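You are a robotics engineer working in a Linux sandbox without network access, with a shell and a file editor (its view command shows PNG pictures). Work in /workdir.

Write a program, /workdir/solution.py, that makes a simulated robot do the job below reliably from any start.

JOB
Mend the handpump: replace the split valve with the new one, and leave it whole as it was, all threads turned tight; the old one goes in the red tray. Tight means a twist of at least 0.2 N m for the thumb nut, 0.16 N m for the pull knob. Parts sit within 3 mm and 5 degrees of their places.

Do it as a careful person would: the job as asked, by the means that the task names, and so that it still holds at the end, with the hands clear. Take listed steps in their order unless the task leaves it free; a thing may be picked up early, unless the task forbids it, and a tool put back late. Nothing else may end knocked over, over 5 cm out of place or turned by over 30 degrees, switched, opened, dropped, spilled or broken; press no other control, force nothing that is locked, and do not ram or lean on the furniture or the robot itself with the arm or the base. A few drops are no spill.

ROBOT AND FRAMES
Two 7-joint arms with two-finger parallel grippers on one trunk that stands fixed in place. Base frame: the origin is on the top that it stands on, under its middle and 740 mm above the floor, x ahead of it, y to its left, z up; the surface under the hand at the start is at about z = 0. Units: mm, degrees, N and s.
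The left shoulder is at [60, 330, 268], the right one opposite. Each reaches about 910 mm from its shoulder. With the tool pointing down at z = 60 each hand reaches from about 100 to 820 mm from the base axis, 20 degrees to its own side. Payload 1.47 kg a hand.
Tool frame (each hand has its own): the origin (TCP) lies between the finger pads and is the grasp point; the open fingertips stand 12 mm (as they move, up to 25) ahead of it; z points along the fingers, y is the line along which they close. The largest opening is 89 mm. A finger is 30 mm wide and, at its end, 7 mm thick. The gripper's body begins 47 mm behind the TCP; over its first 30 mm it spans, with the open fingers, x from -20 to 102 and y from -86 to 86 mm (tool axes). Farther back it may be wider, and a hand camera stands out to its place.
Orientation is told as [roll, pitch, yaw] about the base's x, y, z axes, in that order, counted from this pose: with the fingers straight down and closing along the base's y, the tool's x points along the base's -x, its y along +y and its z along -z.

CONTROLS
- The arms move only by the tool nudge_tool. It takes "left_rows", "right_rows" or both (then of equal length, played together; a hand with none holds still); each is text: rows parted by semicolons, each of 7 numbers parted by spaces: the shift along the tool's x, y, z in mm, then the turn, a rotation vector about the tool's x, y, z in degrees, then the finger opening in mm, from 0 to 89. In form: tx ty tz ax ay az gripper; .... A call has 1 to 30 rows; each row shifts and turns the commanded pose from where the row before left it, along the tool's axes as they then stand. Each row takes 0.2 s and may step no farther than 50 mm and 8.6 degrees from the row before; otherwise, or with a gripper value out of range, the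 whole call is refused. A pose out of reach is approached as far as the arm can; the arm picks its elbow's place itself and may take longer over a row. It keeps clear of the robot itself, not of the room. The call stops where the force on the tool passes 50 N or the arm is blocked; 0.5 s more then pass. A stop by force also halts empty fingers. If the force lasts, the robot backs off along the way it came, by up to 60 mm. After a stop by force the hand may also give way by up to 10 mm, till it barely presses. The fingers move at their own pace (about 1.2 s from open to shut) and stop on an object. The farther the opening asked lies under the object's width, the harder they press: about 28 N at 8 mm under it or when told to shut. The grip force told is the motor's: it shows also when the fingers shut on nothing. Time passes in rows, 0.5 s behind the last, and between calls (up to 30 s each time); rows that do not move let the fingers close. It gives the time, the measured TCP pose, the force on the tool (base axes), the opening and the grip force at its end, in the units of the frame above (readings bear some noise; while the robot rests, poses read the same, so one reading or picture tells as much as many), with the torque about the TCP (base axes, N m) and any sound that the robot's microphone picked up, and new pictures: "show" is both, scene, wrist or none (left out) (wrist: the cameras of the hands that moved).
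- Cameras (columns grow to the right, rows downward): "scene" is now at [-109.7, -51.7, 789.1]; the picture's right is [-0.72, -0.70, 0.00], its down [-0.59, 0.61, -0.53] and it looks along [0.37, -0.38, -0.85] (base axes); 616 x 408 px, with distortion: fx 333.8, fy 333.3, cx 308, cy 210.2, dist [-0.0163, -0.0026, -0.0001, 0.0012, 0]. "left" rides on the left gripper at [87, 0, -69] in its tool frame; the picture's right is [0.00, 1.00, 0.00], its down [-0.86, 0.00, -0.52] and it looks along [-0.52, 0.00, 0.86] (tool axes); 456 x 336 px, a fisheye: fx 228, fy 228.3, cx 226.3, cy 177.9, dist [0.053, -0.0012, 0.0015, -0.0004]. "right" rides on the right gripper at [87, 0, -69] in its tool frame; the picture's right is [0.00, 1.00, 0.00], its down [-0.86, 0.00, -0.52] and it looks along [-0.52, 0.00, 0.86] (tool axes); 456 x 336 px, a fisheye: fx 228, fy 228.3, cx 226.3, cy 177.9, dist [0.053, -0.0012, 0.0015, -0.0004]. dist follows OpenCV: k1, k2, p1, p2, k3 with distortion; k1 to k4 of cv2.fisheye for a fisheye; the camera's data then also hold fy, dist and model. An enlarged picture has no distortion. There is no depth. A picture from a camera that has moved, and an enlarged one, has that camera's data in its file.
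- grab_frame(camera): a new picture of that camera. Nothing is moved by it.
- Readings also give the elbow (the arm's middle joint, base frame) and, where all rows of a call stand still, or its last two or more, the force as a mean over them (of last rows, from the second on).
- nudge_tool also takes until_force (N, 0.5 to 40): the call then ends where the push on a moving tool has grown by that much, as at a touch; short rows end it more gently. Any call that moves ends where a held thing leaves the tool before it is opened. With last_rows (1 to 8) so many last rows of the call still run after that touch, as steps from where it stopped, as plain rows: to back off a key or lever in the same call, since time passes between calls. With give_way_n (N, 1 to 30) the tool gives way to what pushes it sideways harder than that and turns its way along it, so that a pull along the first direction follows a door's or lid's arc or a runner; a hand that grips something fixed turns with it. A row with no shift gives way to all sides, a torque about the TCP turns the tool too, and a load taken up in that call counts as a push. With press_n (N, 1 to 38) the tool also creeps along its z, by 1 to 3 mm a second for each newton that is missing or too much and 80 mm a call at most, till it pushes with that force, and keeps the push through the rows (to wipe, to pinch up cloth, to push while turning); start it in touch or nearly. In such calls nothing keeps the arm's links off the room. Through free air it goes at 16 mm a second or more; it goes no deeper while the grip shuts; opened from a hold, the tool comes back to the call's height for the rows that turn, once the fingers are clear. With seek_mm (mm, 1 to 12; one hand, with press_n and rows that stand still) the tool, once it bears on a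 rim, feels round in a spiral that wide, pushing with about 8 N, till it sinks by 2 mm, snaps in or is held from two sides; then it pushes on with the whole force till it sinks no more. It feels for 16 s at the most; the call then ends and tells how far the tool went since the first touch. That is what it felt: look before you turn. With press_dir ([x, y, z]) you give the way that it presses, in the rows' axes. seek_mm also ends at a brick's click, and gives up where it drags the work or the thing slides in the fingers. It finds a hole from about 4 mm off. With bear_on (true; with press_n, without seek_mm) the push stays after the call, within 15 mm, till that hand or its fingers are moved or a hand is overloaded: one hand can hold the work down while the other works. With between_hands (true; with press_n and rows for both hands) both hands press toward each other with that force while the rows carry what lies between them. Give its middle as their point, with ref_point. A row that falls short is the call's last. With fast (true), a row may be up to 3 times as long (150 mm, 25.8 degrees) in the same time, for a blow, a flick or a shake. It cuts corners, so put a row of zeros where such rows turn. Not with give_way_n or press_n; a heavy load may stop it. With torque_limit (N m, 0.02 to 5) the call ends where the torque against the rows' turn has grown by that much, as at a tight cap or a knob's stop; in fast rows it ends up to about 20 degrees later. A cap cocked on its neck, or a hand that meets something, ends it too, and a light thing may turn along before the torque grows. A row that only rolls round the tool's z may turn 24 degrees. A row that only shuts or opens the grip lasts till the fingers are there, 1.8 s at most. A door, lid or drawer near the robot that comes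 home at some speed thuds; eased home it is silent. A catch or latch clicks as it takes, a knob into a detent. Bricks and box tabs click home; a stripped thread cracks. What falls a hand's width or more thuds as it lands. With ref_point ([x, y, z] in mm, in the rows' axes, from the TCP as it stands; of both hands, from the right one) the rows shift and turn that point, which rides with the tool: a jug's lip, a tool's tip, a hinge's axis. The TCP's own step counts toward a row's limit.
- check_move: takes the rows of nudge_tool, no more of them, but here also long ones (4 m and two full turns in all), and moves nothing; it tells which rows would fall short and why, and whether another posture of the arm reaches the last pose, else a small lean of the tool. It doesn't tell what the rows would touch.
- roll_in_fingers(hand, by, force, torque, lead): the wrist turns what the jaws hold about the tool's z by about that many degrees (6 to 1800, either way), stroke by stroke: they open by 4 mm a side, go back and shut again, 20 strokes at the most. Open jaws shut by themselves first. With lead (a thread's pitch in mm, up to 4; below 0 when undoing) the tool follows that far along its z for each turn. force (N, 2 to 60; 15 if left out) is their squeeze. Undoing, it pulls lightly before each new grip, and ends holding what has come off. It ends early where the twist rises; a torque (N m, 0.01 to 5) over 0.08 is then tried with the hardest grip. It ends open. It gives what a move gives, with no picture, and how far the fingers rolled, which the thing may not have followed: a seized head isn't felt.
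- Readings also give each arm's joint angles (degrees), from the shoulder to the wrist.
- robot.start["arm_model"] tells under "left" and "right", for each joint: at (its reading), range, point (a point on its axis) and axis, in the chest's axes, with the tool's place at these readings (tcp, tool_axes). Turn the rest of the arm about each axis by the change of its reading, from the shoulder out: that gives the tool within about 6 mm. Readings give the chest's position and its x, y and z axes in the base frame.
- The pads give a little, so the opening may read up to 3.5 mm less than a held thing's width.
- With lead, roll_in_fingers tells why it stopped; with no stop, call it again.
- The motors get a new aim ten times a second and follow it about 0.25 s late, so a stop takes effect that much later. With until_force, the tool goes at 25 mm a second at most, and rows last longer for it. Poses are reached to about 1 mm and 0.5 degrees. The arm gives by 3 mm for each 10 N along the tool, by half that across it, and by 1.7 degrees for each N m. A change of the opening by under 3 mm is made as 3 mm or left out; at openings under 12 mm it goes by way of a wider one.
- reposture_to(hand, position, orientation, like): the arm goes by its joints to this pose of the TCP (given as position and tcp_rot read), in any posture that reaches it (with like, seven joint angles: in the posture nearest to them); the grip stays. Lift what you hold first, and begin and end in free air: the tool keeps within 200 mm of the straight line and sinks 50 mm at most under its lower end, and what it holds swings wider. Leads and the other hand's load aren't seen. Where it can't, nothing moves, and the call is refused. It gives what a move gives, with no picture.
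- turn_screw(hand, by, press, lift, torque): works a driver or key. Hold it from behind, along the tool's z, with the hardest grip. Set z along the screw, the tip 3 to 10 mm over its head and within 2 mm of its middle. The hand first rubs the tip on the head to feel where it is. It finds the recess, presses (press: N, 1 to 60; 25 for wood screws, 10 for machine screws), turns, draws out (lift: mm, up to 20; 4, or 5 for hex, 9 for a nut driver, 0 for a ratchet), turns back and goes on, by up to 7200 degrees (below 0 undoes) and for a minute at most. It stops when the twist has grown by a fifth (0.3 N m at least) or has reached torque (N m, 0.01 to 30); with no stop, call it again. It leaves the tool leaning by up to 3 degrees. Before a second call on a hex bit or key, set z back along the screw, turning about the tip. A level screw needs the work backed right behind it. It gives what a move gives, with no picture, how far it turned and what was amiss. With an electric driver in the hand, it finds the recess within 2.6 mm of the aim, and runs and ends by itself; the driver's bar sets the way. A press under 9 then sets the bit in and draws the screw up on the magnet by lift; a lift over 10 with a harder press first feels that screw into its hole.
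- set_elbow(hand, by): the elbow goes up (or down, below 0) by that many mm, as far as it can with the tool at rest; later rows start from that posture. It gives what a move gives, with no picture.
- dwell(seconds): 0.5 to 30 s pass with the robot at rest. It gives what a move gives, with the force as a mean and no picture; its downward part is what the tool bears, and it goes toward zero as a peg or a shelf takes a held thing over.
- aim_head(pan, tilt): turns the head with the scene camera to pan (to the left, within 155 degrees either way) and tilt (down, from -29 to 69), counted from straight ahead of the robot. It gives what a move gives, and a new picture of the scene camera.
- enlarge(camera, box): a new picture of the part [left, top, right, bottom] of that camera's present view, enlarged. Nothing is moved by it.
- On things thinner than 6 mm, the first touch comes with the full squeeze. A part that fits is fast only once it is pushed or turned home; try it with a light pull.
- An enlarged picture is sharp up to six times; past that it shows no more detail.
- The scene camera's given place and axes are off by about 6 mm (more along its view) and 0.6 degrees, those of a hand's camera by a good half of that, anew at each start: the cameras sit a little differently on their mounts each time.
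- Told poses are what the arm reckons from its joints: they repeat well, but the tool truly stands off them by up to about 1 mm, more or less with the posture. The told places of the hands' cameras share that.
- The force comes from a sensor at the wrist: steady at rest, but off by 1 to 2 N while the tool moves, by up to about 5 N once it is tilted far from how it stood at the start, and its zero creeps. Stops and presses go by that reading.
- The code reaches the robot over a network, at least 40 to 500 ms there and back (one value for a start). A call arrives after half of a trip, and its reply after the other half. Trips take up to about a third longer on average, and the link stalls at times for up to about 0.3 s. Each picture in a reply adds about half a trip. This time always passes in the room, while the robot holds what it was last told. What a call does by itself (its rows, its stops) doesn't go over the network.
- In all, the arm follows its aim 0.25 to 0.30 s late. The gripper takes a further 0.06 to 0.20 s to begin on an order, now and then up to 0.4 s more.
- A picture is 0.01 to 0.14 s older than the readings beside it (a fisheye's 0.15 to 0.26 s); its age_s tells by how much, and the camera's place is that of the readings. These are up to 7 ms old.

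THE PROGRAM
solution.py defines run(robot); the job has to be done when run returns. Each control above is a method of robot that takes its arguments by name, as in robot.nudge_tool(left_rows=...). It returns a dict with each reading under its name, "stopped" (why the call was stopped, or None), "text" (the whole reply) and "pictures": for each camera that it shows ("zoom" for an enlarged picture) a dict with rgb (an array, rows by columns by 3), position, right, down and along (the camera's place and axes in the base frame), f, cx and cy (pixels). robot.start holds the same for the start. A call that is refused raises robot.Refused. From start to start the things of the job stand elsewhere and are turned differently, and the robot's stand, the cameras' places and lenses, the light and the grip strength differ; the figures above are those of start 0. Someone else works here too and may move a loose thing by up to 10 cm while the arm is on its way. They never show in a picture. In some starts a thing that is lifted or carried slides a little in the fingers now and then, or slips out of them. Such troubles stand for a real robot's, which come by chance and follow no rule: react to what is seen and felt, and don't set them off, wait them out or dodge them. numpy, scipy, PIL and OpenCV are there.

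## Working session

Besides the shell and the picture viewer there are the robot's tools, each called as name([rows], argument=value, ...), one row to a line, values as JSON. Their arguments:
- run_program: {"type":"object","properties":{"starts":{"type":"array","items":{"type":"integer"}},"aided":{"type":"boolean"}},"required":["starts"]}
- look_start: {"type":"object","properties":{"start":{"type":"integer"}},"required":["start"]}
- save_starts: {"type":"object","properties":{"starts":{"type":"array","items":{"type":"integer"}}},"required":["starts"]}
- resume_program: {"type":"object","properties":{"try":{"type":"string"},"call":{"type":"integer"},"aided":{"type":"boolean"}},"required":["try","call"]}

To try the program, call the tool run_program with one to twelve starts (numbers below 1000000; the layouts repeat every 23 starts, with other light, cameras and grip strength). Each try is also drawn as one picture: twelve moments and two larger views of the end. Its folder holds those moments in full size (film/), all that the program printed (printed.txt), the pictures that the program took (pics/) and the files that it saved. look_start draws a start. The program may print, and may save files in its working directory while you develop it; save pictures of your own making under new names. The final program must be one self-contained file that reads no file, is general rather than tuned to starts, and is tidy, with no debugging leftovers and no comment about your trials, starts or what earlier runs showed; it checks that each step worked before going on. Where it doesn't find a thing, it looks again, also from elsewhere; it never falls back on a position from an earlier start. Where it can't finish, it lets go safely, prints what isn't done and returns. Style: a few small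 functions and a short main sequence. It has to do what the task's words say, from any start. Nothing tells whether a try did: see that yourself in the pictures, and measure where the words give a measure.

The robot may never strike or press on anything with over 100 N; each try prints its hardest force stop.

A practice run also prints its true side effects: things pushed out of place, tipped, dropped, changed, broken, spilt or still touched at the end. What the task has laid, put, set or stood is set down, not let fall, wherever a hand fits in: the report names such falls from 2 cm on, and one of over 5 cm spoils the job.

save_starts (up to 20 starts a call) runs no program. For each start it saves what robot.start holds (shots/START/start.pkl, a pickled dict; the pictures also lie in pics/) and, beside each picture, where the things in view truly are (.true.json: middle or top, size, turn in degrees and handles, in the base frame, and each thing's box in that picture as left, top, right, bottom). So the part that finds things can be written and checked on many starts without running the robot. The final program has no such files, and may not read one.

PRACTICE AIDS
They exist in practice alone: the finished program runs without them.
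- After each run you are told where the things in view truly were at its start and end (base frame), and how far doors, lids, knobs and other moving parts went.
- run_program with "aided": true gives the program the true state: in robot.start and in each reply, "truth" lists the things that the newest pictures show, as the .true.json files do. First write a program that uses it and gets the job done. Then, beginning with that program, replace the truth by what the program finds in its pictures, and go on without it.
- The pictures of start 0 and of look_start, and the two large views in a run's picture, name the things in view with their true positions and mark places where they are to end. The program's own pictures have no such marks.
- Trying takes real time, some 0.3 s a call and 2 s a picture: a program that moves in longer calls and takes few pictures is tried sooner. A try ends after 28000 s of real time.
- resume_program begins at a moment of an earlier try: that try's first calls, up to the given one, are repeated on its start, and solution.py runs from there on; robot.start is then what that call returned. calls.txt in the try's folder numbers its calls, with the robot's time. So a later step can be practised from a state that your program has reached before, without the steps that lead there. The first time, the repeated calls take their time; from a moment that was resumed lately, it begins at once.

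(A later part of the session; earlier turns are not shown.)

View /workdir/view/a.png

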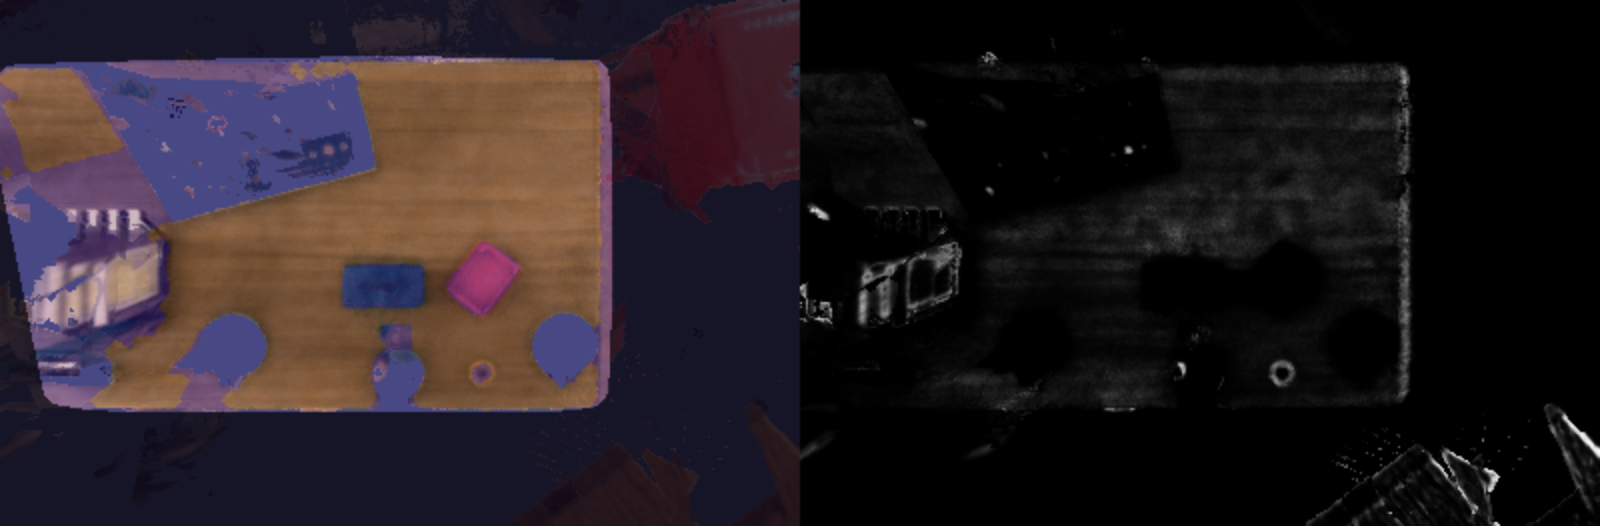

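```bash
cd /workdir; wc -l src/*.py; cat src/a_motion.py
```

```text
  187 src/a_motion.py
  178 src/b_camera.py
   86 src/c_bench.py
  463 src/d_job.py
  914 total
"""Mend the handpump: open it, swap the split valve for the new one, close it and tighten its threads."""
from dataclasses import dataclass

import cv2
import numpy as np
from scipy import ndimage, optimize, signal
from scipy.spatial.transform import Rotation

# The pump, in mm. Its two tie rods lie on a line through its axis; heights are above the table.
ROD_SPAN, ROD_TOP, PITCH = 52, 166, 1.25
THREAD_START, NUT_HOME = 154.5, 147
HEAD_RISE, EAR_TOP = 46.5, 21
NUT_TWIST, KNOB_TWIST, SWEEP = 0.3, 0.24, 40

# Colours as (redness, blueness, brightness) relative to the table's wood, each with its leeway.
GREEN = (-0.63, 0.15, -0.3), (0.15, 0.25, 0.7)
RED = (0.6, 0.2, -0.1), (0.2, 0.2, 0.6)
TAN = (0, -0.2, 0.38), (0.12, 0.12, 0.25)

# The hand as discs: offset toward its camera, along its jaws and toward the arm's base; radius; height over the TCP.
HAND = [(0, 0, 0, 34, -26), (0, 55, 0, 26, 20), (0, -55, 0, 26, 20), (0, 0, 0, 60, 42), (92, 0, 0, 20, 47),
        (-45, 0, 0, 30, 80), (0, 0, 76, 55, 185), (0, 0, 160, 55, 210)]
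GIVE = np.array([0.15, 0.15, 0.3])  # mm by which the arm gives for each newton
XS, YS, TALL = np.arange(-300, 750, 4.0), np.arange(-800, 800, 4.0), 280


class Trouble(Exception):
    """A step did not work."""


def require(condition, complaint):
    if not condition:
        raise Trouble(complaint)


def wrap(angle):
    return (angle + 180) % 360 - 180


def heading(angle):
    return np.stack([np.cos(np.radians(angle)), np.sin(np.radians(angle))], -1)


def bearing(vector):
    return np.degrees(np.arctan2(vector[..., 1], vector[..., 0]))


def apart(a, b):
    return np.linalg.norm(np.asarray(a)[..., :2] - np.asarray(b)[..., :2], axis=-1)


def at_height(pose, z):
    return np.r_[pose[:2], z, pose[3]]


def tool_axes(roll, pitch, yaw):
    return Rotation.from_euler("xyz", [roll, pitch, yaw], degrees=True).as_matrix() @ np.diag([-1.0, 1.0, -1.0])


def eased(steps):
    """Fractions of a way of so many steps, with shorter ones at both ends."""
    count = int(np.ceil(steps))
    if count < 2:
        return np.ones(1)
    pace = np.r_[0.35, 0.7, np.ones(count - 2), 0.7, 0.35]
    return np.cumsum(pace) / pace.sum()


# ---------------------------------------------------------------- moving

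class Arm:
    """One arm with its tool pointing down. A pose is (x, y, z, yaw)."""

    def __init__(self, robot, side):
        self.robot, self.side = robot, side
        model = robot.start["arm_model"][side]
        self.base, self.roll_sense = np.array(model["point"][0][:2]), np.sign(model["axis"][6][2])
        self.note(robot.start)
        self.aim, self.aim_lean, self.grip = self.pose.copy(), self.lean.copy(), 89

    def note(self, reply):
        def read(name):
            return np.array(reply[f"{self.side}_{name}"], float)
        self.pose = np.r_[read("position"), read("tcp_rot")[2]]
        self.lean = read("tcp_rot")[:2]
        self.force = np.array(reply.get(f"{self.side}_mean force", read("contact_force")), float)
        self.twist, self.width, self.joints = read("ft_torque")[2], float(read("width")), read("joint angles")
        return reply

    def wrist_angle(self, pose):
        """0 where the hand's camera faces away from the arm's base."""
        return wrap(pose[..., 3] - bearing(pose[..., :2] - self.base) - 180)

    def facing(self, xy, z, wrist):
        return np.r_[xy[:2], z, bearing(xy[:2] - self.base) + 180 + wrist]

    def rows(self, poses, grips):
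        """The rows that lead the commanded pose through these poses, as a call's argument."""
        rows, place, axes = [], self.aim[:3], tool_axes(*self.aim_lean, self.aim[3])
        for pose, grip in zip(poses, grips):
            goal = tool_axes(0, 0, pose[3])
            turn = Rotation.from_matrix(axes.T @ goal).as_rotvec(degrees=True)
            rows.append(" ".join(f"{v:.3f}" for v in (*axes.T @ (pose[:3] - place), *turn, grip)))
            place, axes = pose[:3], goal
        return {f"{self.side}_rows": "; ".join(rows)}

    def play(self, poses, grips=None, **options):
        """Run through the poses; tells whether a touch or twist asked for in the options ended it."""
        poses = np.array(poses, float)
        grips = np.broadcast_to(self.grip if grips is None else grips, len(poses))
        for i in range(0, len(poses), 30):
            part = poses[i:i + 30]
            reply = self.note(self.robot.nudge_tool(**self.rows(part, grips[i:i + 30]), **options))
            self.aim, self.aim_lean, self.grip = part[-1].copy(), np.zeros(2), grips[i:i + 30][-1]
            if reply["stopped"] or "out of reach" in reply["text"]:
                self.aim, self.aim_lean = self.pose.copy(), self.lean.copy()
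                why = reply["stopped"] or "out of reach"
                require(options and reply["stopped"] and "left the tool" not in why, f"the arm was stopped: {why}")
                return True
        return False

    def line(self, goal, step):
        """Poses along a straight line, which starts and ends gently."""
        change = np.r_[goal[:3] - self.aim[:3], wrap(goal[3] - self.aim[3])]
        return self.aim + np.outer(eased(max(np.linalg.norm(change[:3]) / step, abs(change[3]) / 8)), change)

    def arc(self, stops, step):
        """Poses that lead round the arm's base through the stops, the wrist staying within its range."""
        polar = np.array([[apart(pose, self.base), bearing(pose[:2] - self.base), pose[2], self.wrist_angle(pose)]
                          for pose in (self.aim, *stops)])
        roll = self.joints[6] * self.roll_sense
        polar[0, 3] = roll + wrap(polar[0, 3] - roll)
        legs = []
        for start, change in zip(polar, np.diff(polar, axis=0)):
            length = np.linalg.norm([change[0], np.radians(change[1]) * (start[0] + max(change[0], 0)), change[2]])
            legs.append(start + np.outer(eased(max(length / step, abs(change[1] + change[3]) / 8)), change))
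        radius, angle, z, wrist = np.vstack(legs).T
        return np.c_[self.base + radius[:, None] * heading(angle), z, angle + 180 + wrist]

    def fly(self, poses):
        """Run through free air, where the readings tell how far the commanded pose has drifted."""
        self.play(poses)
        self.aim[:3] += 0.5 * (self.pose[:3] - self.aim[:3])
        self.aim[3] += 0.5 * wrap(self.pose[3] - self.aim[3])
        self.aim_lean = 0.5 * self.lean

    def swing_out(self, radius, angle):
        if self.aim[2] < 400:
            self.level(400)
        self.fly(self.arc([self.facing(self.base + radius * heading(angle), 430, 0)], 45))

    def level(self, z, step=30):
        self.fly(self.line(at_height(self.aim, z), step))

    def centre(self, goal):
        for _ in range(4):
            self.fly(self.line(goal, 15))
            if apart(self.pose, goal) < 0.35:
                break

    def feel(self, goal, force, step=1.5):
        """Go straight toward the goal; tells whether something stopped the tool, twice in the same place."""
        touch = np.inf
        while self.play(self.line(goal, step), until_force=force):
            if np.linalg.norm(self.pose[:3] - touch) < 0.6:
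                return True
            touch = self.pose[:3]
        return False

    def seek(self):
        """Feel round for the hole that the held thing has missed."""
        if not self.play([self.aim] * 3, press_n=8, seek_mm=4):
            self.aim, self.aim_lean = self.pose.copy(), self.lean.copy()

    def jaws(self, opening):
        self.play([self.aim] * 2, [self.grip, opening])

    def bears(self):
        """The steady downward pull on the tool."""
        self.play([self.aim] * 3)
        return -self.force[2]

    def raise_elbow(self):
        self.note(self.robot.set_elbow(hand=self.side, by=200))

    def reaches(self, poses):
        return "every row is in reach" in self.robot.check_move(**self.rows(poses, [self.grip] * len(poses)))["text"]
```

```bash
cd /workdir; cat src/b_camera.py src/c_bench.py
```

```text
# ---------------------------------------------------------------- pictures

def project(view, points):
    """Pixel (column, row) of points in the base frame; far outside the picture for points behind the camera."""
    x, y, z = np.moveaxis((points - view["position"]) @ np.array([view["right"], view["down"], view["along"]]).T, -1, 0)
    k = view.get("dist", np.zeros(5))
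    if view.get("model") == "fisheye":
        radius = np.hypot(x, y) + 1e-9
        angle = np.arctan2(radius, z)
        scale = angle * np.polyval([k[3], k[2], k[1], k[0], 1], np.minimum(angle, 1.4) ** 2) / radius
        u, v = x * scale, y * scale
    else:
        u, v = x / np.maximum(z, 1e-3), y / np.maximum(z, 1e-3)
        square = np.minimum(u * u + v * v, 2)
        scale = np.polyval([k[4], k[1], k[0], 1], square)
        u, v = (u * scale + 2 * k[2] * u * v + k[3] * (square + 2 * u * u),
                v * scale + 2 * k[3] * u * v + k[2] * (square + 2 * v * v))
    return np.stack([view["cx"] + view["f"] * u, view["cy"] + view.get("fy", view["f"]) * v], -1)


def tinted(picture):
    """The picture with its colours as (redness, blueness, brightness) relative to the table's wood."""
    view = dict(picture, position=np.array(picture["position"], float))
    red, green, blue = np.moveaxis(np.log(picture["rgb"].astype(np.float32) + 4), -1, 0)
    tint = np.dstack([red - green, blue - green, (red + green + blue) / 3])
    pixels = tint[::2, ::2].reshape(-1, 3)
    ahead = sample(view, tint, plane(np.arange(-20, 260, 5.0), np.arange(-220, 220, 5.0), 0)).reshape(-1, 3)
    warm = ahead[(ahead[:, 0] > 0.18) & (ahead[:, 0] < 0.75) & (ahead[:, 1] < -0.15)]
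    wood = np.median(warm, 0) if len(warm) > 1000 else np.float32([0.35, -0.4, np.median(pixels[:, 2])])
    for reach in (0.12, 0.09, 0.07):
        near = np.hypot(*(pixels[:, :2] - wood[:2]).T) < reach
        if near.mean() > 0.01:
            wood = np.median(pixels[near], 0)
    view["tint"] = tint - wood
    return view


def sample(view, image, points):
    """The image's values at points of the base frame, given as an array of rows and columns; NaN outside it."""
    where = project(view, points).astype(np.float32)
    return cv2.remap(image, where, None, cv2.INTER_LINEAR, borderMode=cv2.BORDER_CONSTANT, borderValue=(np.nan,) * 3)


def plane(xs, ys, z):
    return np.stack(np.broadcast_arrays(xs[:, None], ys[None, :], z), -1)


def bare_wood(view):
    """1 where the picture shows the bare table top."""
    red, blue, bright = np.moveaxis(cv2.GaussianBlur(view["tint"], (0, 0), 0.8), -1, 0)
    wood = (abs(red + 0.02) < 0.13) & (blue > -0.13) & (blue < 0.2) & (bright > -0.8) & (bright < 0.42)
    return ndimage.binary_opening(ndimage.binary_closing(wood), iterations=2).astype(np.float32)


def fused(views, xs, ys, z=5):
    """The colours of a level plane by the vote of the views. Grey, as of the robot in the way, has no vote."""
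    colours = np.array([sample(view, view["tint"], plane(xs, ys, z)) for view in views])
    colours[(colours[..., 0] < -0.15) & (colours[..., 0] > -0.48) & (colours[..., 1] > 0.15)] = np.nan
    colours[:, np.isfinite(colours[..., 0]).sum(0) < min(2, len(views))] = (-0.35, 0.4, 0)
    return np.nanmedian(colours, 0)


def likeness(colours, colour):
    """0 to 1: how near the colours are to this one, given with its leeway."""
    middle, leeway = np.array(colour)
    return np.exp(-0.5 * (((colours - middle) / leeway) ** 2).sum(-1))


def peak(scores, xs, ys):
    """The place of the highest score, between the cells, and that score."""
    i, j = np.unravel_index(np.argmax(scores), scores.shape)
    place = []
    for line, k, axis in ((scores[:, j], i, xs), (scores[i], j, ys)):
        before, top, after = line[np.clip([k - 1, k, k + 1], 0, len(line) - 1)]
        place.append(axis[k] + (axis[1] - axis[0]) * 0.5 * (after - before) / (2 * top - before - after + 1e-9))
    return np.array(place), scores[i, j]


def find_patch(image, xs, ys, size, turns):
    """The rectangle (or, with one size, disc) that stands out most in the image: place, turn, contrast."""
    reach = np.arange(-int(size[0] * 0.7 / (xs[1] - xs[0])) - 4, int(size[0] * 0.7 / (xs[1] - xs[0])) + 5) * (xs[1] - xs[0])
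    offsets, best = plane(reach, reach, 0)[..., :2], (None, 0, -1)
    for turn in turns:
        if len(size) == 1:
            beyond = np.linalg.norm(offsets, axis=-1) - size[0] / 2
        else:
            beyond = np.maximum(abs(offsets @ heading(turn)) - size[0] / 2, abs(offsets @ heading(turn + 90)) - size[1] / 2)
        inside, around = np.clip(0.5 - beyond / 5, 0, 1), np.clip(2 - abs(beyond - 10) / 5, 0, 1)
        kernel = inside / inside.sum() - around / around.sum()
        place, score = peak(cv2.filter2D(image.astype(np.float32), -1, kernel, borderType=cv2.BORDER_CONSTANT), xs, ys)
        if score > best[2]:
            best = place, turn, score
    return best


def find_rings(view, guess, rings, reach, cell, taken=()):
    """Where level circles (radius, height) on one axis best fit the edges in the view, and how well (0 to 1)."""
    steps, total = int(reach / cell), 0
    for radius, z in rings:
        rim = int(radius / cell) + 3
        span = np.arange(-steps - rim, steps + rim + 1) * cell
        patch = sample(view, view["tint"], plane(guess[0] + span, guess[1] + span, z))
        along_x, along_y = np.nan_to_num(np.gradient(cv2.GaussianBlur(patch * (1.5, 1.5, 1), (0, 0), 1), axis=(0, 1)))
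        edges = ((along_x + 1j * along_y) ** 2).sum(-1) / ((along_x ** 2 + along_y ** 2).sum(-1) + 0.04 ** 2)
        offset = np.add.outer(np.arange(-rim, rim + 1), 1j * np.arange(-rim, rim + 1))
        ring = np.exp(-0.5 * ((abs(offset) - radius / cell) / 0.8) ** 2)
        total += signal.fftconvolve(edges, ring * np.exp(-2j * np.angle(offset)) / ring.sum(), "valid").real
    xs, ys = np.add.outer(guess[:2], np.arange(-steps, steps + 1) * cell)
    for place in taken:
        total[apart(plane(xs, ys, 0), place) < 20] = 0
    return peak(total / len(rings), xs, ys)


def remounted(view, mount, bias=0):
    """The view with its camera shifted and turned, in its own axes, by the six numbers of the mount."""
    axes = np.array([view["right"], view["down"], view["along"]])
    right, down, along = Rotation.from_rotvec(mount[3:], degrees=True).as_matrix() @ axes
    return dict(view, position=view["position"] + mount[:3] @ axes + bias, right=right, down=down, along=along)


def on_pump(pump, along, across=0):
    """A place given along the line of the pump's tie rods and across it; the pump is (x, y, yaw)."""
    return pump[:2] + along * heading(pump[2]) + across * heading(pump[2] + 90)


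def fit_pump(views, pump):
    """The pump's place and the hand camera's mount, from its nuts and foot bolts seen from several sides."""
    nuts = [(along, 0, [(12.8, 163.6), (4.4, 164.2)]) for along in (-ROD_SPAN, ROD_SPAN)]
    bolts = [(along, across, [(5.3, 13.6)]) for along in (-69, 69) for across in (-31, 31)]
    fit = np.r_[pump, np.zeros(6)]

    def misfit(guess):
        errors = [(project(remounted(view, guess[3:]), np.r_[on_pump(guess, along, across), z]) - pixel)
                  * (view["position"][2] - z) / view["f"] for view, along, across, z, pixel in seen]
        return np.r_[np.ravel(errors) / 0.4, guess[3:6] / 4, guess[6:] / 0.4]

    for marks, reach in ((nuts, 18), (nuts + bolts, 6), (nuts + bolts, 2.5)):
        seen = []
        for view in views:
            true_view = remounted(view, fit[3:])
            for along, across, rings in marks:
                place, score = find_rings(true_view, on_pump(fit, along, across), rings, reach, 0.4)
                if score > 0.5:
                    seen.append((view, along, across, rings[0][1], project(true_view, np.r_[place, rings[0][1]])))
        fit = optimize.least_squares(misfit, fit, loss="soft_l1").x
    require((abs(misfit(fit)[:-6]).reshape(-1, 2).max(1) < 3).sum() >= 7, "the pump's nuts and bolts are not seen")
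    return fit[:3], fit[3:]


def spout_side(views, pump):
    """The pump's yaw, counted so that its spout points a quarter turn clockwise from it."""
    green = []
    for side in (-1, 1):
        spout = np.array([[np.r_[on_pump(pump, along, side * across), 118] for across in range(48, 70, 3)]
                          for along in (-3, 0, 3)])
        seen = [likeness(sample(view, view["tint"], spout), GREEN).mean() for view in views]
        green.append(np.nansum(np.square(seen)))
    return pump[2] + 180 * np.argmax(green)


def valve_yaw(view, place):
    """A valve's yaw, told by the gap in the thin dark cut round its flap."""
    points = place[:2] + np.arange(15.5, 21.5, 0.25)[:, None, None] * heading(np.arange(360))
    bright = sample(view, view["tint"], np.dstack([points, np.full(points.shape[:2], place[2] + 4)]))[..., 2]
    cut = np.nan_to_num(np.minimum(bright[:-8], bright[8:]) - bright[4:-4]).max(0)
    cut = np.clip(cut / np.median(cut), 0.3, 0.6)
    return np.argmin(ndimage.gaussian_filter1d(cut, 30, mode="wrap")) - 90


def ear_holes(view, guess, z):
    """The middle and the yaw (x, y, yaw) of the hanging head, from the holes in its two ears."""
    found = [find_rings(view, on_pump(guess, along), [(5.25, z)], 11, 0.3) for along in (-ROD_SPAN, ROD_SPAN)]
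    (first, second), scores = zip(*found)
    scale, camera = 2 * ROD_SPAN / apart(first, second), view["position"][:2]
    require(min(scores) > 0.35 and abs(scale - 1) < 0.05, "the holes in the head's ears are not seen")
    return np.r_[camera + ((first + second) / 2 - camera) * scale, guess[2] + wrap(bearing(second - first) - guess[2])]


# ---------------------------------------------------------------- the bench

@dataclass(eq=False)
class Thing:
    """Something on the table, as an upright cylinder; its place is the middle of its foot."""
    name: str
    radius: float
    height: float
    place: np.ndarray = None
    yaw: float = 0
    stalk: float = 0    # the height of a thin upper part


@dataclass(eq=False)
class Part(Thing):
    rings: tuple = ()   # round edges to know it by: radius, height over its foot
    hold: float = 0     # the TCP's height over its foot in the grip
    width: float = 0    # where it is gripped
    gap: float = 0      # the opening to take it and let it go
    grips: tuple = ()   # the tool's yaws, from the pump's, at which the hand fits there
    likeness: float = 0.5
    seat: np.ndarray = None
    untouched: bool = False
    home: float = None  # of a nut: the TCP's height with the fingertips on it, as it was found

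    def poses(self, places, yaws):
        """The tool's poses that hold the part at these places, with these yaws."""
        x, y, z = np.transpose(places)
        return np.stack(np.broadcast_arrays(x, y, z + self.hold, yaws), -1)


def new_parts():
    between_rods = (33, -33, 147, -147)
    nuts = [Part(f"{which} thumb nut", 13, 17, rings=((12.8, 16.6), (4.4, 16.6)), hold=31, width=24.5, gap=33, grips=(0, 180))
            for which in ("first", "second")]
    head = Part("head", 75, 75, stalk=177, rings=((20, 164), (18, 171), (16, 174)), hold=165, width=39.5, gap=60, grips=(90, -90), likeness=0.3)
    barrel = Part("barrel", 27, 68, rings=((26, 68), (23, 68)), hold=76, width=51.5, gap=68, grips=between_rods)
    valves = [Part(f"{which} valve", 26, 19, rings=((26, 4), (13, 8), (8, 19)), hold=35, width=16, gap=26, grips=between_rods)
              for which in ("split", "new")]
    return nuts, head, barrel, *valves


class Bench:
    """A map of the table top. What is neither bare wood nor a known thing counts as tall."""

    def __init__(self, views):
        self.cells, self.colours, self.things = plane(XS, YS, 0), fused(views, XS, YS), []
        votes = sum((sample(view, bare_wood(view), self.cells) > 0.5) * 1 for view in views)
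        wood = ndimage.binary_opening(votes >= 2, iterations=3)
        patches = ndimage.label(wood)[0]
        table = patches == np.argmax(np.bincount(patches[wood]))
        self.top = cv2.fillConvexPoly(table * np.uint8(0), cv2.convexHull(cv2.findNonZero(table * np.uint8(1))), 1) > 0
        self.bare = ndimage.binary_opening(table & (votes >= 3), iterations=3)
        self.to_edge = 4 * ndimage.distance_transform_edt(self.bare)

    def patches(self, colour, size, turns, count):
        """The likeliest places and turns of a thing of this colour and size, the best first."""
        image = likeness(self.colours, colour) * self.top * (4 * ndimage.distance_transform_edt(~self.bare) < size[-1] / 2 + 20)
        for _ in range(count):
            place, turn, contrast = find_patch(image, XS, YS, size, turns)
            image[apart(self.cells, place) < 0.7 * size[0]] = 0
            yield place, turn

    def mark_tall(self, known):
        unknown = self.top & ~self.bare
        for place, radius in known:
            unknown &= apart(self.cells, place) > radius
        self.to_tall = 4 * ndimage.distance_transform_edt(~ndimage.binary_opening(unknown, iterations=5))

    @staticmethod
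    def at(image, xy):
        return ndimage.map_coordinates(image, [(xy[..., 0] - XS[0]) / 4, (xy[..., 1] - YS[0]) / 4], order=0, mode="nearest")

    def room(self, poses, base, load=None, skip=()):
        """For each pose, the least gap that the hand and its load leave to what stands on the table."""
        discs = np.array(HAND + ([(0, 0, 0, load.radius, -load.hold)] if load else [])).T[..., None]
        directions = heading(poses[:, 3] + 180), heading(poses[:, 3] + 90), heading(bearing(base - poses[:, :2]))
        middle = poses[:, :2] + sum(offset[..., None] * direction for offset, direction in zip(discs, directions))
        radius, bottom = discs[3], poses[:, 2] + discs[4]
        gaps = [np.maximum(self.at(self.to_tall, middle) - radius, bottom - TALL)]
        gaps += [np.maximum(apart(middle, thing.place) - girth - radius, bottom - thing.place[2] - height)
                 for thing in self.things if thing is not load and thing not in skip
                 for girth, height in ((thing.radius, thing.height), (min(thing.radius, 25), thing.stalk))]
        return np.min(gaps, (0, 1))
```

```bash
cd /workdir; cat src/d_job.py
```

```text
# ---------------------------------------------------------------- the job

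class Job:
    def __init__(self, robot):
        self.robot, self.arms = robot, [Arm(robot, side) for side in ("left", "right")]
        self.nuts, self.head, self.barrel, self.old_valve, self.new_valve = new_parts()
        self.pump, self.tray = Thing("pump", 60, ROD_TOP), Thing("tray", 70, 24)
        self.kept_free = Thing("berth for the head", 60, 0)
        self.views, self.mount, self.bias, self.arm = [], np.zeros(6), np.zeros(3), None
        self.held, self.held_shift, self.held_turn = None, 0, 0

    # ---- getting about

    def route(self, goal, *beyond):
        """A level way to over the goal, as low as leaves room: straight round, or turning the hand out in front."""
        arm = self.arm
        front = [arm.facing(arm.base + (330, 0), arm.aim[2], arm.wrist_angle(pose)) for pose in (arm.aim, goal)]
        for stops in ([], front):
            way = np.vstack([arm.aim, arm.arc([*stops, at_height(goal, arm.aim[2])], 35)])
            for z in np.arange(max(arm.aim[2], goal[2]), 490, 10):
                way[:, 2] = z
                if self.bench.room(way, arm.base, self.held).min() > 14:
                    break
            if arm.reaches([*way[:-1:len(way) // 25 + 1], way[-1], goal, *beyond]):
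                return way
        return None

    def travel(self, goal):
        """Go up as far as the way needs, across, and gently down to the pose."""
        arm, way = self.arm, self.route(goal)
        require(way is not None, "the arm finds no way there")
        arm.fly([*arm.line(way[0], 30), *way[1:]])
        if abs(arm.joints[2]) > 25:
            arm.raise_elbow()
        require(way[0, 2] < goal[2] + 1 or not arm.feel(goal, 6, 10), "something is in the hand's way")

    def rate(self, poses, sweep=0, room=None):
        """Poses are better the more room they leave and the less they wind the wrist."""
        if room is None:
            beneath = [thing for thing in self.bench.things if apart(thing.place, poses[0]) < thing.radius]
            room = self.bench.room(poses, self.arm.base, self.held, beneath)
        wrist = abs(self.arm.wrist_angle(poses)) + sweep
        return np.minimum(room, 35) - 0.08 * wrist - 3 * np.maximum(wrist - 135, 0)

    def choose(self, poses, scores):
        """The best of the poses that the arm can reach from above."""
        for _ in range(40):
            pose = poses[np.argmax(scores)]
            if scores.max() > -np.inf and self.route(pose) is not None:
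                return pose
            scores = np.where((apart(poses, pose) < 20) & (abs(wrap(poses[:, 3] - pose[3])) < 10), -np.inf, scores)
        raise Trouble("the arm cannot reach the place")

    def hover(self, place, z, wrist=None):
        """Bring the camera over a place."""
        poses = np.array([self.arm.facing(place, z, angle) for angle in range(-120, 121, 20)])
        wish = 0 if wrist is None else abs(self.arm.wrist_angle(poses) - wrist)
        self.travel(self.choose(poses, self.rate(poses) - wish))

    # ---- looking

    def close_up(self, point, span):
        """An enlarged picture from the hand of what lies within the span round a point."""
        side = self.arm.side
        frame = self.robot.grab_frame(camera=side)["pictures"][side]
        pixels = project(frame, point + span * np.c_[heading(np.arange(0, 360, 45)), np.zeros(8)])
        box = np.clip(np.r_[pixels.min(0), pixels.max(0)], 0, frame["rgb"].shape[1::-1] * 2)
        zoom = self.robot.enlarge(camera=side, box=box.astype(int).tolist())["pictures"]["zoom"]
        return remounted(tinted(zoom), self.mount, self.bias)

    def look_round(self):
        """Pictures of the whole table, from other places on each call. The left arm's shoulder needs room to swing out."""
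        radius = 420 - 3 * len(self.views)
        self.arms[1].swing_out(radius, -15)
        for arm, angles in zip(self.arms, ((-50, -20), (55, 20, -15, -50, -90))):
            for angle in angles:
                arm.swing_out(radius, angle)
                if angle in (angles[0], angles[-1]):
                    arm.raise_elbow()
                self.views.append(tinted(self.robot.grab_frame(camera=arm.side)["pictures"][arm.side]))
        self.views += [tinted(self.robot.aim_head(pan=pan, tilt=64)["pictures"]["scene"]) for pan in (55, -55, 0)]

    def rest(self, arm):
        """Swing an arm out to its side, as far as its shoulder, which bulges to its right, stays clear."""
        angles = np.linspace(bearing(arm.pose[:2] - arm.base), 90 * np.sign(arm.base[1]), 12)
        clear = self.bench.at(self.bench.to_tall, arm.base + 100 * heading(angles - 90)) > 75
        arm.swing_out(360, angles[max(np.argmin(np.r_[clear, False]) - 1, 0)])
        arm.raise_elbow()

    def survey(self):
        """Map the table, pick the arm that has the most room, and measure the pump and the new valve with it."""
        self.look_round()
        bench = self.bench = Bench(self.views)
        valves = list(bench.patches(TAN, (52,), [0], 4))
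        for thing, (place, yaw) in ((self.pump, next(bench.patches(GREEN, (165, 88), range(0, 180, 5), 1))),
                                    (self.tray, next(bench.patches(RED, (120, 96), range(0, 180, 5), 1))),
                                    (self.new_valve, valves[0])):
            thing.place, thing.yaw = np.r_[place, 0], yaw
        bench.things = [self.pump, self.tray, self.new_valve]
        bench.mark_tall([(self.pump.place, 110), (self.tray.place, 90), (self.new_valve.place, 45), ((0, 0), 100),
                         *((arm.base, 100) for arm in self.arms)])
        self.idle = max(self.arms, key=lambda arm: min(apart(thing.place, arm.base) for thing in bench.things))
        self.arm, = (arm for arm in self.arms if arm is not self.idle)
        self.rest(self.idle)
        self.measure_pump()
        self.locate(self.new_valve, [np.r_[place, 0] for place, _ in valves[1:]])
        self.kept_free.place = np.r_[self.berth(self.head)[:2], 0]
        bench.things.append(self.kept_free)

    def measure_pump(self):
        self.mount, views = np.zeros(6), []
        for wrist in (-100, 0, 100):
            self.hover(self.pump.place, 270, wrist)
            views.append(self.close_up(self.pump.place + (0, 0, 160), 85))
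        pump, self.mount = fit_pump(views, np.r_[self.pump.place[:2], self.pump.yaw])
        pump[2] = spout_side([remounted(view, self.mount) for view in views], pump)
        self.set_seats(pump)
        for part in (*self.nuts, self.head, self.barrel, self.old_valve, self.new_valve):
            self.check_grips(part)
        for part in (*self.nuts, self.head, self.barrel, self.old_valve):
            part.place = np.r_[part.seat[:2], NUT_HOME if part in self.nuts else part.seat[2]]
            part.yaw, part.untouched = pump[2], True
            self.bench.things.append(part)

    def set_seats(self, pump):
        self.pump.place, self.pump.yaw = np.r_[pump[:2], 0], pump[2]
        for part, along, z in ((self.nuts[0], ROD_SPAN, THREAD_START), (self.nuts[1], -ROD_SPAN, THREAD_START),
                               (self.head, 0, 43), (self.barrel, 0, 28), (self.old_valve, 0, 24), (self.new_valve, 0, 24)):
            part.seat = np.r_[on_pump(pump, along), z]

    def trust_feel(self):
        """The fingers have felt where the rods stand; that corrects the pump's place and what the camera sees."""
        first, second = (nut.seat[:2] for nut in self.nuts)
        self.bias[:2] += (first + second) / 2 - self.pump.place[:2]
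        self.set_seats(np.r_[(first + second) / 2, bearing(first - second)])

    def check_grips(self, part):
        """Keep those ways to hold the part in the pump that the arm reaches with room to spare, the best first."""
        sweep = np.r_[0, 0, 0, SWEEP if part in self.nuts else 0]
        poses = part.poses(part.seat, self.pump.yaw + np.array(part.grips))
        scores = self.rate(poses, sweep[3])
        good = [i for i in np.argsort(-scores) if self.route(poses[i], poses[i] + sweep, poses[i] - sweep) is not None]
        require(good, f"the arm cannot reach the {part.name}")
        part.grips = [part.grips[i] for i in good if scores[i] > scores[good[0]] - 12]

    def guesses(self, part, others):
        """Where to look for a part: where it was, then where wider views from several sides show its like."""
        last, tried = part.place, [thing.place for thing in self.bench.things if isinstance(thing, Part) and thing is not part]
        yield last
        for wrist in (0, 100, -100):
            self.hover(last, 340, wrist)
            view = self.close_up(np.r_[last[:2], part.rings[0][1]], 170)
            place = np.r_[find_rings(view, last, part.rings, 150, 1.2, tried)[0], 0]
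            tried.append(place)
            yield place
        yield from others

    def locate(self, part, others=()):
        """Look at a part from close by and note where it is."""
        for place in self.guesses(part, others):
            if self.bench.at(self.bench.to_tall, place[None])[0] < 15:
                continue
            part.place = place
            self.hover(place, place[2] + part.hold + 70)
            view = self.close_up(place + (0, 0, part.rings[0][1]), part.rings[0][0] + 22)
            found, score = find_rings(view, place, [(radius, place[2] + z) for radius, z in part.rings], 12, 0.4)
            if score > part.likeness:
                part.place = np.r_[found, place[2]]
                if part is self.new_valve:
                    part.yaw = valve_yaw(view, part.place)
                return
        raise Trouble(f"the {part.name} is not seen")

    def locate_tray(self):
        for wrist, z in ((None, 260), (None, 260), (90, 380), (None, 260), (-90, 380), (None, 260)):
            self.hover(self.tray.place, z, wrist)
            view = remounted(tinted(self.robot.grab_frame(camera=self.arm.side)["pictures"][self.arm.side]), self.mount)
            xs, ys = np.add.outer(self.tray.place[:2], np.arange(-200, 200, 3.0))
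            place, yaw, contrast = find_patch(likeness(fused([view], xs, ys, 20), RED), xs, ys, (120, 96), range(0, 180, 5))
            near = apart(place, self.tray.place) < 20
            if contrast > 0.25:
                self.tray.place, self.tray.yaw = np.r_[place, 0], yaw
                if near:
                    return
        raise Trouble("the red tray is not seen")

    # ---- taking and leaving parts

    def grips_it(self, part):
        return abs(self.arm.width - part.width) < 3.5

    def take(self, part):
        arm = self.arm
        arm.jaws(part.gap + 12)
        if not part.untouched:
            self.locate(part)
        part.untouched, in_pump = False, apart(part.place, part.seat) < 8
        free = [] if in_pump else range(0, 360, 20)
        poses = part.poses(part.seat if in_pump else part.place, np.r_[(self.pump.yaw if in_pump else part.yaw) + np.array(part.grips), free])
        pose = poses[0] if in_pump else self.choose(poses, self.rate(poses) - 25 * (np.arange(len(poses)) >= len(part.grips)))
        if in_pump and part in self.nuts:
            self.unscrew(part)
        else:
            arm.jaws(part.gap + 12 * (not in_pump))
            self.travel(pose + (0, 0, 30, 0))
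            arm.centre(pose + (0, 0, 30, 0))
            require(not arm.feel(pose, 6, 4), f"the fingers hit something at the {part.name}")
            arm.jaws(part.width - 10)
        require(self.grips_it(part), f"the fingers missed the {part.name}")
        self.held, self.held_turn = part, arm.pose[3] - part.yaw
        self.held_shift = (pose[:2] - arm.pose[:2]) @ heading(arm.pose[3])
        if part is self.head:
            self.lift_head(in_pump)
        else:
            arm.level(arm.aim[2] + 15, 4)

    def lift_head(self, in_pump):
        """The head, the gasket and the guide plate come along on the plunger."""
        empty = self.arm.bears()
        self.arm.level(350 if in_pump else 185, 5)
        require(self.arm.bears() - empty > 4.5, "the head does not hang on the plunger")

    def let_go(self, z):
        part, arm = self.held, self.arm
        require(self.grips_it(part), f"the {part.name} has slipped out")
        part.place = np.r_[arm.pose[:2] + self.held_shift * heading(arm.pose[3]), z]
        part.yaw, self.held = arm.pose[3] - self.held_turn, None
        arm.jaws(part.gap)
        arm.level(z + part.rings[-1][1] + 43, 15)

    def set_down(self, pose):
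        self.travel(pose + (0, 0, 15, 0))
        require(self.arm.feel(pose - (0, 0, 5, 0), 4), f"the {self.held.name} does not touch down")
        self.let_go(pose[2] - self.held.hold)

    def berth(self, part):
        """A pose that stands the part on bare wood and leaves room for the work to come."""
        bench, arm = self.bench, self.arm
        spots = bench.cells[::3, ::3][bench.to_edge[::3, ::3] > min(part.radius, 35) + 22]
        clear = (abs(apart(spots, arm.base) - 410) < 195) & (apart(spots, self.idle.base) > 250) & (spots[:, 0] > 80)
        yaws = [self.pump.yaw + part.grips[0]] if part is self.head else range(0, 360, 30)
        poses = np.vstack([part.poses(spots[clear & (apart(spots, (0, 0)) > part.radius + 150)], yaw) for yaw in yaws])
        room = bench.room(poses, arm.base, part, [self.kept_free] if part is self.head else [])
        require((room > 8).any(), f"there is no room for the {part.name}")
        crowding = sum(np.maximum(part.radius + (115 if part.height > 30 else 80) - apart(poses, thing.place), 0)
                       for thing in (self.pump, self.tray, self.new_valve) if thing is not part)
        scores = self.rate(poses, room=room) + 0.4 * np.minimum(bench.at(bench.to_edge, poses), 80) - 0.6 * crowding
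        return self.choose(poses[room > 8], (scores - 0.05 * apart(poses, part.place))[room > 8])

    def park(self, part):
        pose = self.berth(part)
        try:
            self.set_down(pose)
        except Trouble:
            if self.grips_it(part):
                self.bench.things.append(Thing("something in the way", 40, 30, np.r_[pose[:2], 0]))
            raise

    def discard(self, part):
        """Lay the held part in the tray, off its middle if that is easier to reach."""
        self.locate_tray()
        tray = np.r_[self.tray.place[:2], self.tray.yaw]
        spots = np.array([np.r_[on_pump(tray, along, across), 4] for along in (0, -20, 20) for across in (0, -9, 9)])
        poses = np.vstack([part.poses(spots, yaw) for yaw in range(0, 360, 20)])
        cramped = np.maximum(190 - apart(poses, self.arm.base), 0) + np.maximum(250 - apart(poses, self.idle.base), 0)
        self.set_down(self.choose(poses, self.rate(poses) - 0.5 * apart(poses, tray) - 2 * cramped))
        self.locate_tray()
        require(apart(part.place, self.tray.place) < 40, f"the {part.name} is not in the tray")

    # ---- putting the pump together

    def insert(self, part, force=8):
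        """Lower the held part to its seat, feeling round for it if need be."""
        arm, grips = self.arm, np.array(part.grips)
        grip = grips[np.argmin(abs(wrap(grips - self.held_turn)))]
        require(part is not self.new_valve or abs(wrap(grip - self.held_turn)) < 3, "the valve is held the wrong way round")
        pose, = part.poses(part.seat, [self.pump.yaw + grip])
        pose[:2] -= self.held_shift * heading(pose[3])
        self.travel(pose + (0, 0, 20, 0))
        arm.centre(pose + (0, 0, 20, 0))
        arm.feel(pose - (0, 0, 5, 0), force)
        if arm.pose[2] > pose[2] + 3:
            arm.seek()
        require(abs(arm.pose[2] - pose[2]) < 3, f"the {part.name} does not go to its seat")
        self.let_go(part.seat[2])

    def fit_valve(self, valve):
        self.insert(valve)
        self.locate(valve)
        require(apart(valve.place, valve.seat) < 2.5 and abs(wrap(valve.yaw - self.pump.yaw)) < 4.5, "the valve sits askew")

    def thread_head(self, head):
        """Hang the head over the rods by what its holes show and lower it; tells whether the rods went through."""
        arm = self.arm
        arm.level(345, 5)
        for _ in range(3):
            weight, ears = arm.bears(), arm.pose[:3] + (0, 0, EAR_TOP - head.hold)
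            guess = np.r_[ears[:2], arm.pose[3] - self.held_turn]
            seen = np.mean([ear_holes(self.close_up(ears, 75), guess, ears[2]) for _ in range(2)], 0)
            self.held_turn, error = arm.pose[3] - seen[2], np.r_[head.seat[:2] - seen[:2], 0, wrap(self.pump.yaw - seen[2])]
            arm.centre(arm.pose + error)
            if np.linalg.norm(error) < 1.2:
                break
        upper, lower = at_height(arm.pose, 310), np.r_[0.65 * arm.pose[:2] + 0.35 * head.seat[:2], 275, arm.pose[3]]
        return all(not arm.feel(goal, 3) and arm.bears() > weight - 2 for goal in (upper, lower))

    def fit_head(self, head):
        """Lower the head onto the barrel, push the plunger down upright, and try the knob's thread."""
        arm, home = self.arm, head.seat[2] + head.hold
        self.travel(np.r_[head.seat[:2], 345, self.pump.yaw + self.held_turn])
        require(any(self.thread_head(head) for _ in range(4)), "the head catches on the rods")
        arm.feel(at_height(arm.aim, home + HEAD_RISE - 5), 4)
        require(arm.pose[2] < home + HEAD_RISE + 6, "the head does not sit on the barrel")
        axis = head.seat[:2] - self.held_shift * heading(arm.pose[3])
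        arm.centre(np.r_[axis, arm.pose[2:]])
        arm.feel(at_height(arm.aim, home), 12)
        require(arm.pose[2] < home + 8, "the plunger does not go down")
        tight = self.wind(KNOB_TWIST, 60)
        arm.play([arm.aim + (0, 0, 0, 3)])
        self.let_go(head.seat[2])
        require(tight, "the knob does not get tight")

    def gauge(self, nut):
        """Feel the nut's height with the fingertips astride its rod; end with the open jaws round it."""
        arm = self.arm
        over, = nut.poses(np.r_[nut.seat[:2], THREAD_START + 18], [self.pump.yaw + nut.grips[0]])
        arm.jaws(nut.gap)
        if apart(arm.pose, over) > 5:
            self.travel(over)
        arm.centre(over)
        arm.jaws(14)
        require(arm.feel(over - (0, 0, 20, 0), 3), f"the {nut.name} is not felt on its rod")
        arm.play([arm.aim - (0, 0, 1.5, 0)] * 2)
        nut.home = nut.home or arm.pose[2]
        nut.place[2] = NUT_HOME + arm.pose[2] - nut.home
        arm.play([arm.aim + (0, 0, 5, 0)] * 2, [14, nut.gap])
        require(not arm.feel(at_height(over, nut.place[2] + nut.hold), 6, 4), f"the fingers hit something at the {nut.name}")

    def stroke(self, nut, sense, pace=20, **options):
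        """Let the nut go, go back, grip it and turn it: undoing with sense 1, under a light pull; else under a light push."""
        arm = self.arm
        start, = nut.poses(np.r_[nut.seat[:2], nut.place[2]], [self.pump.yaw + nut.grips[0] - sense * SWEEP])
        back = start + np.outer(np.linspace(1, 0, 5), (0, 0, 0, wrap(arm.aim[3] - start[3])))
        arm.play([arm.aim, arm.aim, *back, start], [arm.grip] + [nut.gap] * 6 + [nut.width - 10])
        self.feel_rod(nut)
        angles = sense * np.arange(pace, 2 * SWEEP + 1, pace)
        stopped = arm.play(start + (0, 0, 1.5 * sense, 0) + np.outer(angles, (0, 0, PITCH / 360, 1)), **options)
        self.feel_rod(nut)
        if not stopped:
            arm.aim[:3] += 0.3 * (arm.pose[:3] - GIVE * arm.force - arm.aim[:3])
        nut.place[2] = np.clip(nut.place[2] + PITCH * wrap(arm.pose[3] - start[3]) / 360, NUT_HOME - 2, THREAD_START)
        return stopped

    def feel_rod(self, nut):
        """Jaws that are shut on a nut have its rod midway between them."""
        require(self.grips_it(nut), f"the fingers missed the {nut.name}")
        across = heading(self.arm.pose[3] + 90)
        nut.seat[:2] += 0.3 * across * (across @ (self.arm.pose[:2] - nut.seat[:2]))
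        nut.place[:2] = nut.seat[:2]

    def unscrew(self, nut):
        self.gauge(nut)
        for _ in range(50):
            self.stroke(nut, 1)
            loose = nut.place[2] > THREAD_START - 1.5 and self.arm.force[2] > -2
            if loose and not self.arm.feel(self.arm.aim + (0, 0, 5, 0), 5, 1):
                return
        raise Trouble(f"the {nut.name} does not come off")

    def wind(self, twist, most):
        """Turn on clockwise in small steps; tells whether the twist rose to this much."""
        for _ in range(int(most / 2)):
            if self.arm.twist >= twist:
                break
            self.arm.play([self.arm.aim - (0, 0, 0, 2)] * 2)
        return self.arm.twist >= twist

    def start_nut(self, nut):
        """Screw the nut on till it stands just over the guide plate, which one nut alone would tip."""
        self.insert(nut, 4)
        for _ in range(5):
            self.gauge(nut)
            if nut.place[2] < NUT_HOME + 0.8:
                return
            for _ in range(int(min(nut.place[2] - NUT_HOME - 0.3, 6) / (PITCH * 2 * SWEEP / 360))):
                require(not (self.stroke(nut, -1, torque_limit=0.25) and self.wind(0.2, 8)), f"the {nut.name} binds")
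        raise Trouble(f"the {nut.name} does not run down")

    def tighten(self, nut, twist):
        self.gauge(nut)
        tight = any(self.stroke(nut, -1, 4, torque_limit=0.8 * twist + 0.04) and self.wind(twist, 8) for _ in range(20))
        self.arm.jaws(nut.gap)
        require(tight and abs(nut.place[2] - NUT_HOME) < 2.5, f"the {nut.name} does not get tight in its place")

    # ---- steps and their upsets

    def shift(self, part, put):
        if self.held and put != self.park:
            self.park(self.held)
        if not self.held:
            self.take(part)
        put(part)

    def take_stock(self):
        """After an upset: a part that has left the fingers is to be looked for below them."""
        part, arm = self.held, self.arm
        if part and not self.grips_it(part):
            over_seat = apart(arm.pose, part.seat) < 8
            part.place, self.held = np.r_[arm.pose[:2], part.seat[2] * over_seat], None
        if arm and not self.held and arm.grip < arm.width + 2:
            arm.jaws(min(arm.width + 10, 89))
            arm.level(arm.aim[2] + 50, 10)

    def manage(self, name, step, *args):
        """Do a step, in up to four tries."""
        for _ in range(4):
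            try:
                self.take_stock()
                step(*args)
                return True
            except (Trouble, self.robot.Refused) as trouble:
                print(f"{name}: {trouble}")
        return False

    def withdraw(self):
        if self.held:
            self.park(self.held)
        if self.arm:
            self.travel(self.arm.facing(self.arm.pose, 430, 0))

    def lower_here(self):
        """The last resort: lower what is held till it rests on something, and let it go."""
        if self.held:
            self.arm.feel(at_height(self.arm.aim, self.held.hold - 5), 4, 4)
            self.let_go(self.arm.pose[2] - self.held.hold)


def run(robot):
    job = Job(robot)
    first, second = job.nuts
    steps = [("find the pump, the new valve and the tray", job.survey),
             ("take off the first nut", job.shift, first, job.park),
             ("take off the second nut", job.shift, second, job.park),
             ("note where the rods were felt", job.trust_feel),
             ("lift off the head", job.shift, job.head, job.park),
             ("lift out the barrel", job.shift, job.barrel, job.park),
             ("put the split valve in the tray", job.shift, job.old_valve, job.discard),
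             ("put in the new valve", job.shift, job.new_valve, job.fit_valve),
             ("put back the barrel", job.shift, job.barrel, job.insert),
             ("put back the head", job.shift, job.head, job.fit_head),
             ("run down the second nut", job.shift, second, job.start_nut),
             ("run down the first nut", job.shift, first, job.start_nut),
             ("make the first nut snug", job.tighten, first, 0.12),
             ("tighten the second nut", job.tighten, second, NUT_TWIST),
             ("tighten the first nut", job.tighten, first, NUT_TWIST),
             ("try the second nut again", job.tighten, second, NUT_TWIST)]
    while steps and job.manage(*steps[0]):
        steps.pop(0)
    if not job.manage("clear the hand", job.withdraw):
        job.manage("let go", job.lower_here)
    print("Not done: " + "; ".join(name for name, *_ in steps) if steps else "The pump is mended.")
```

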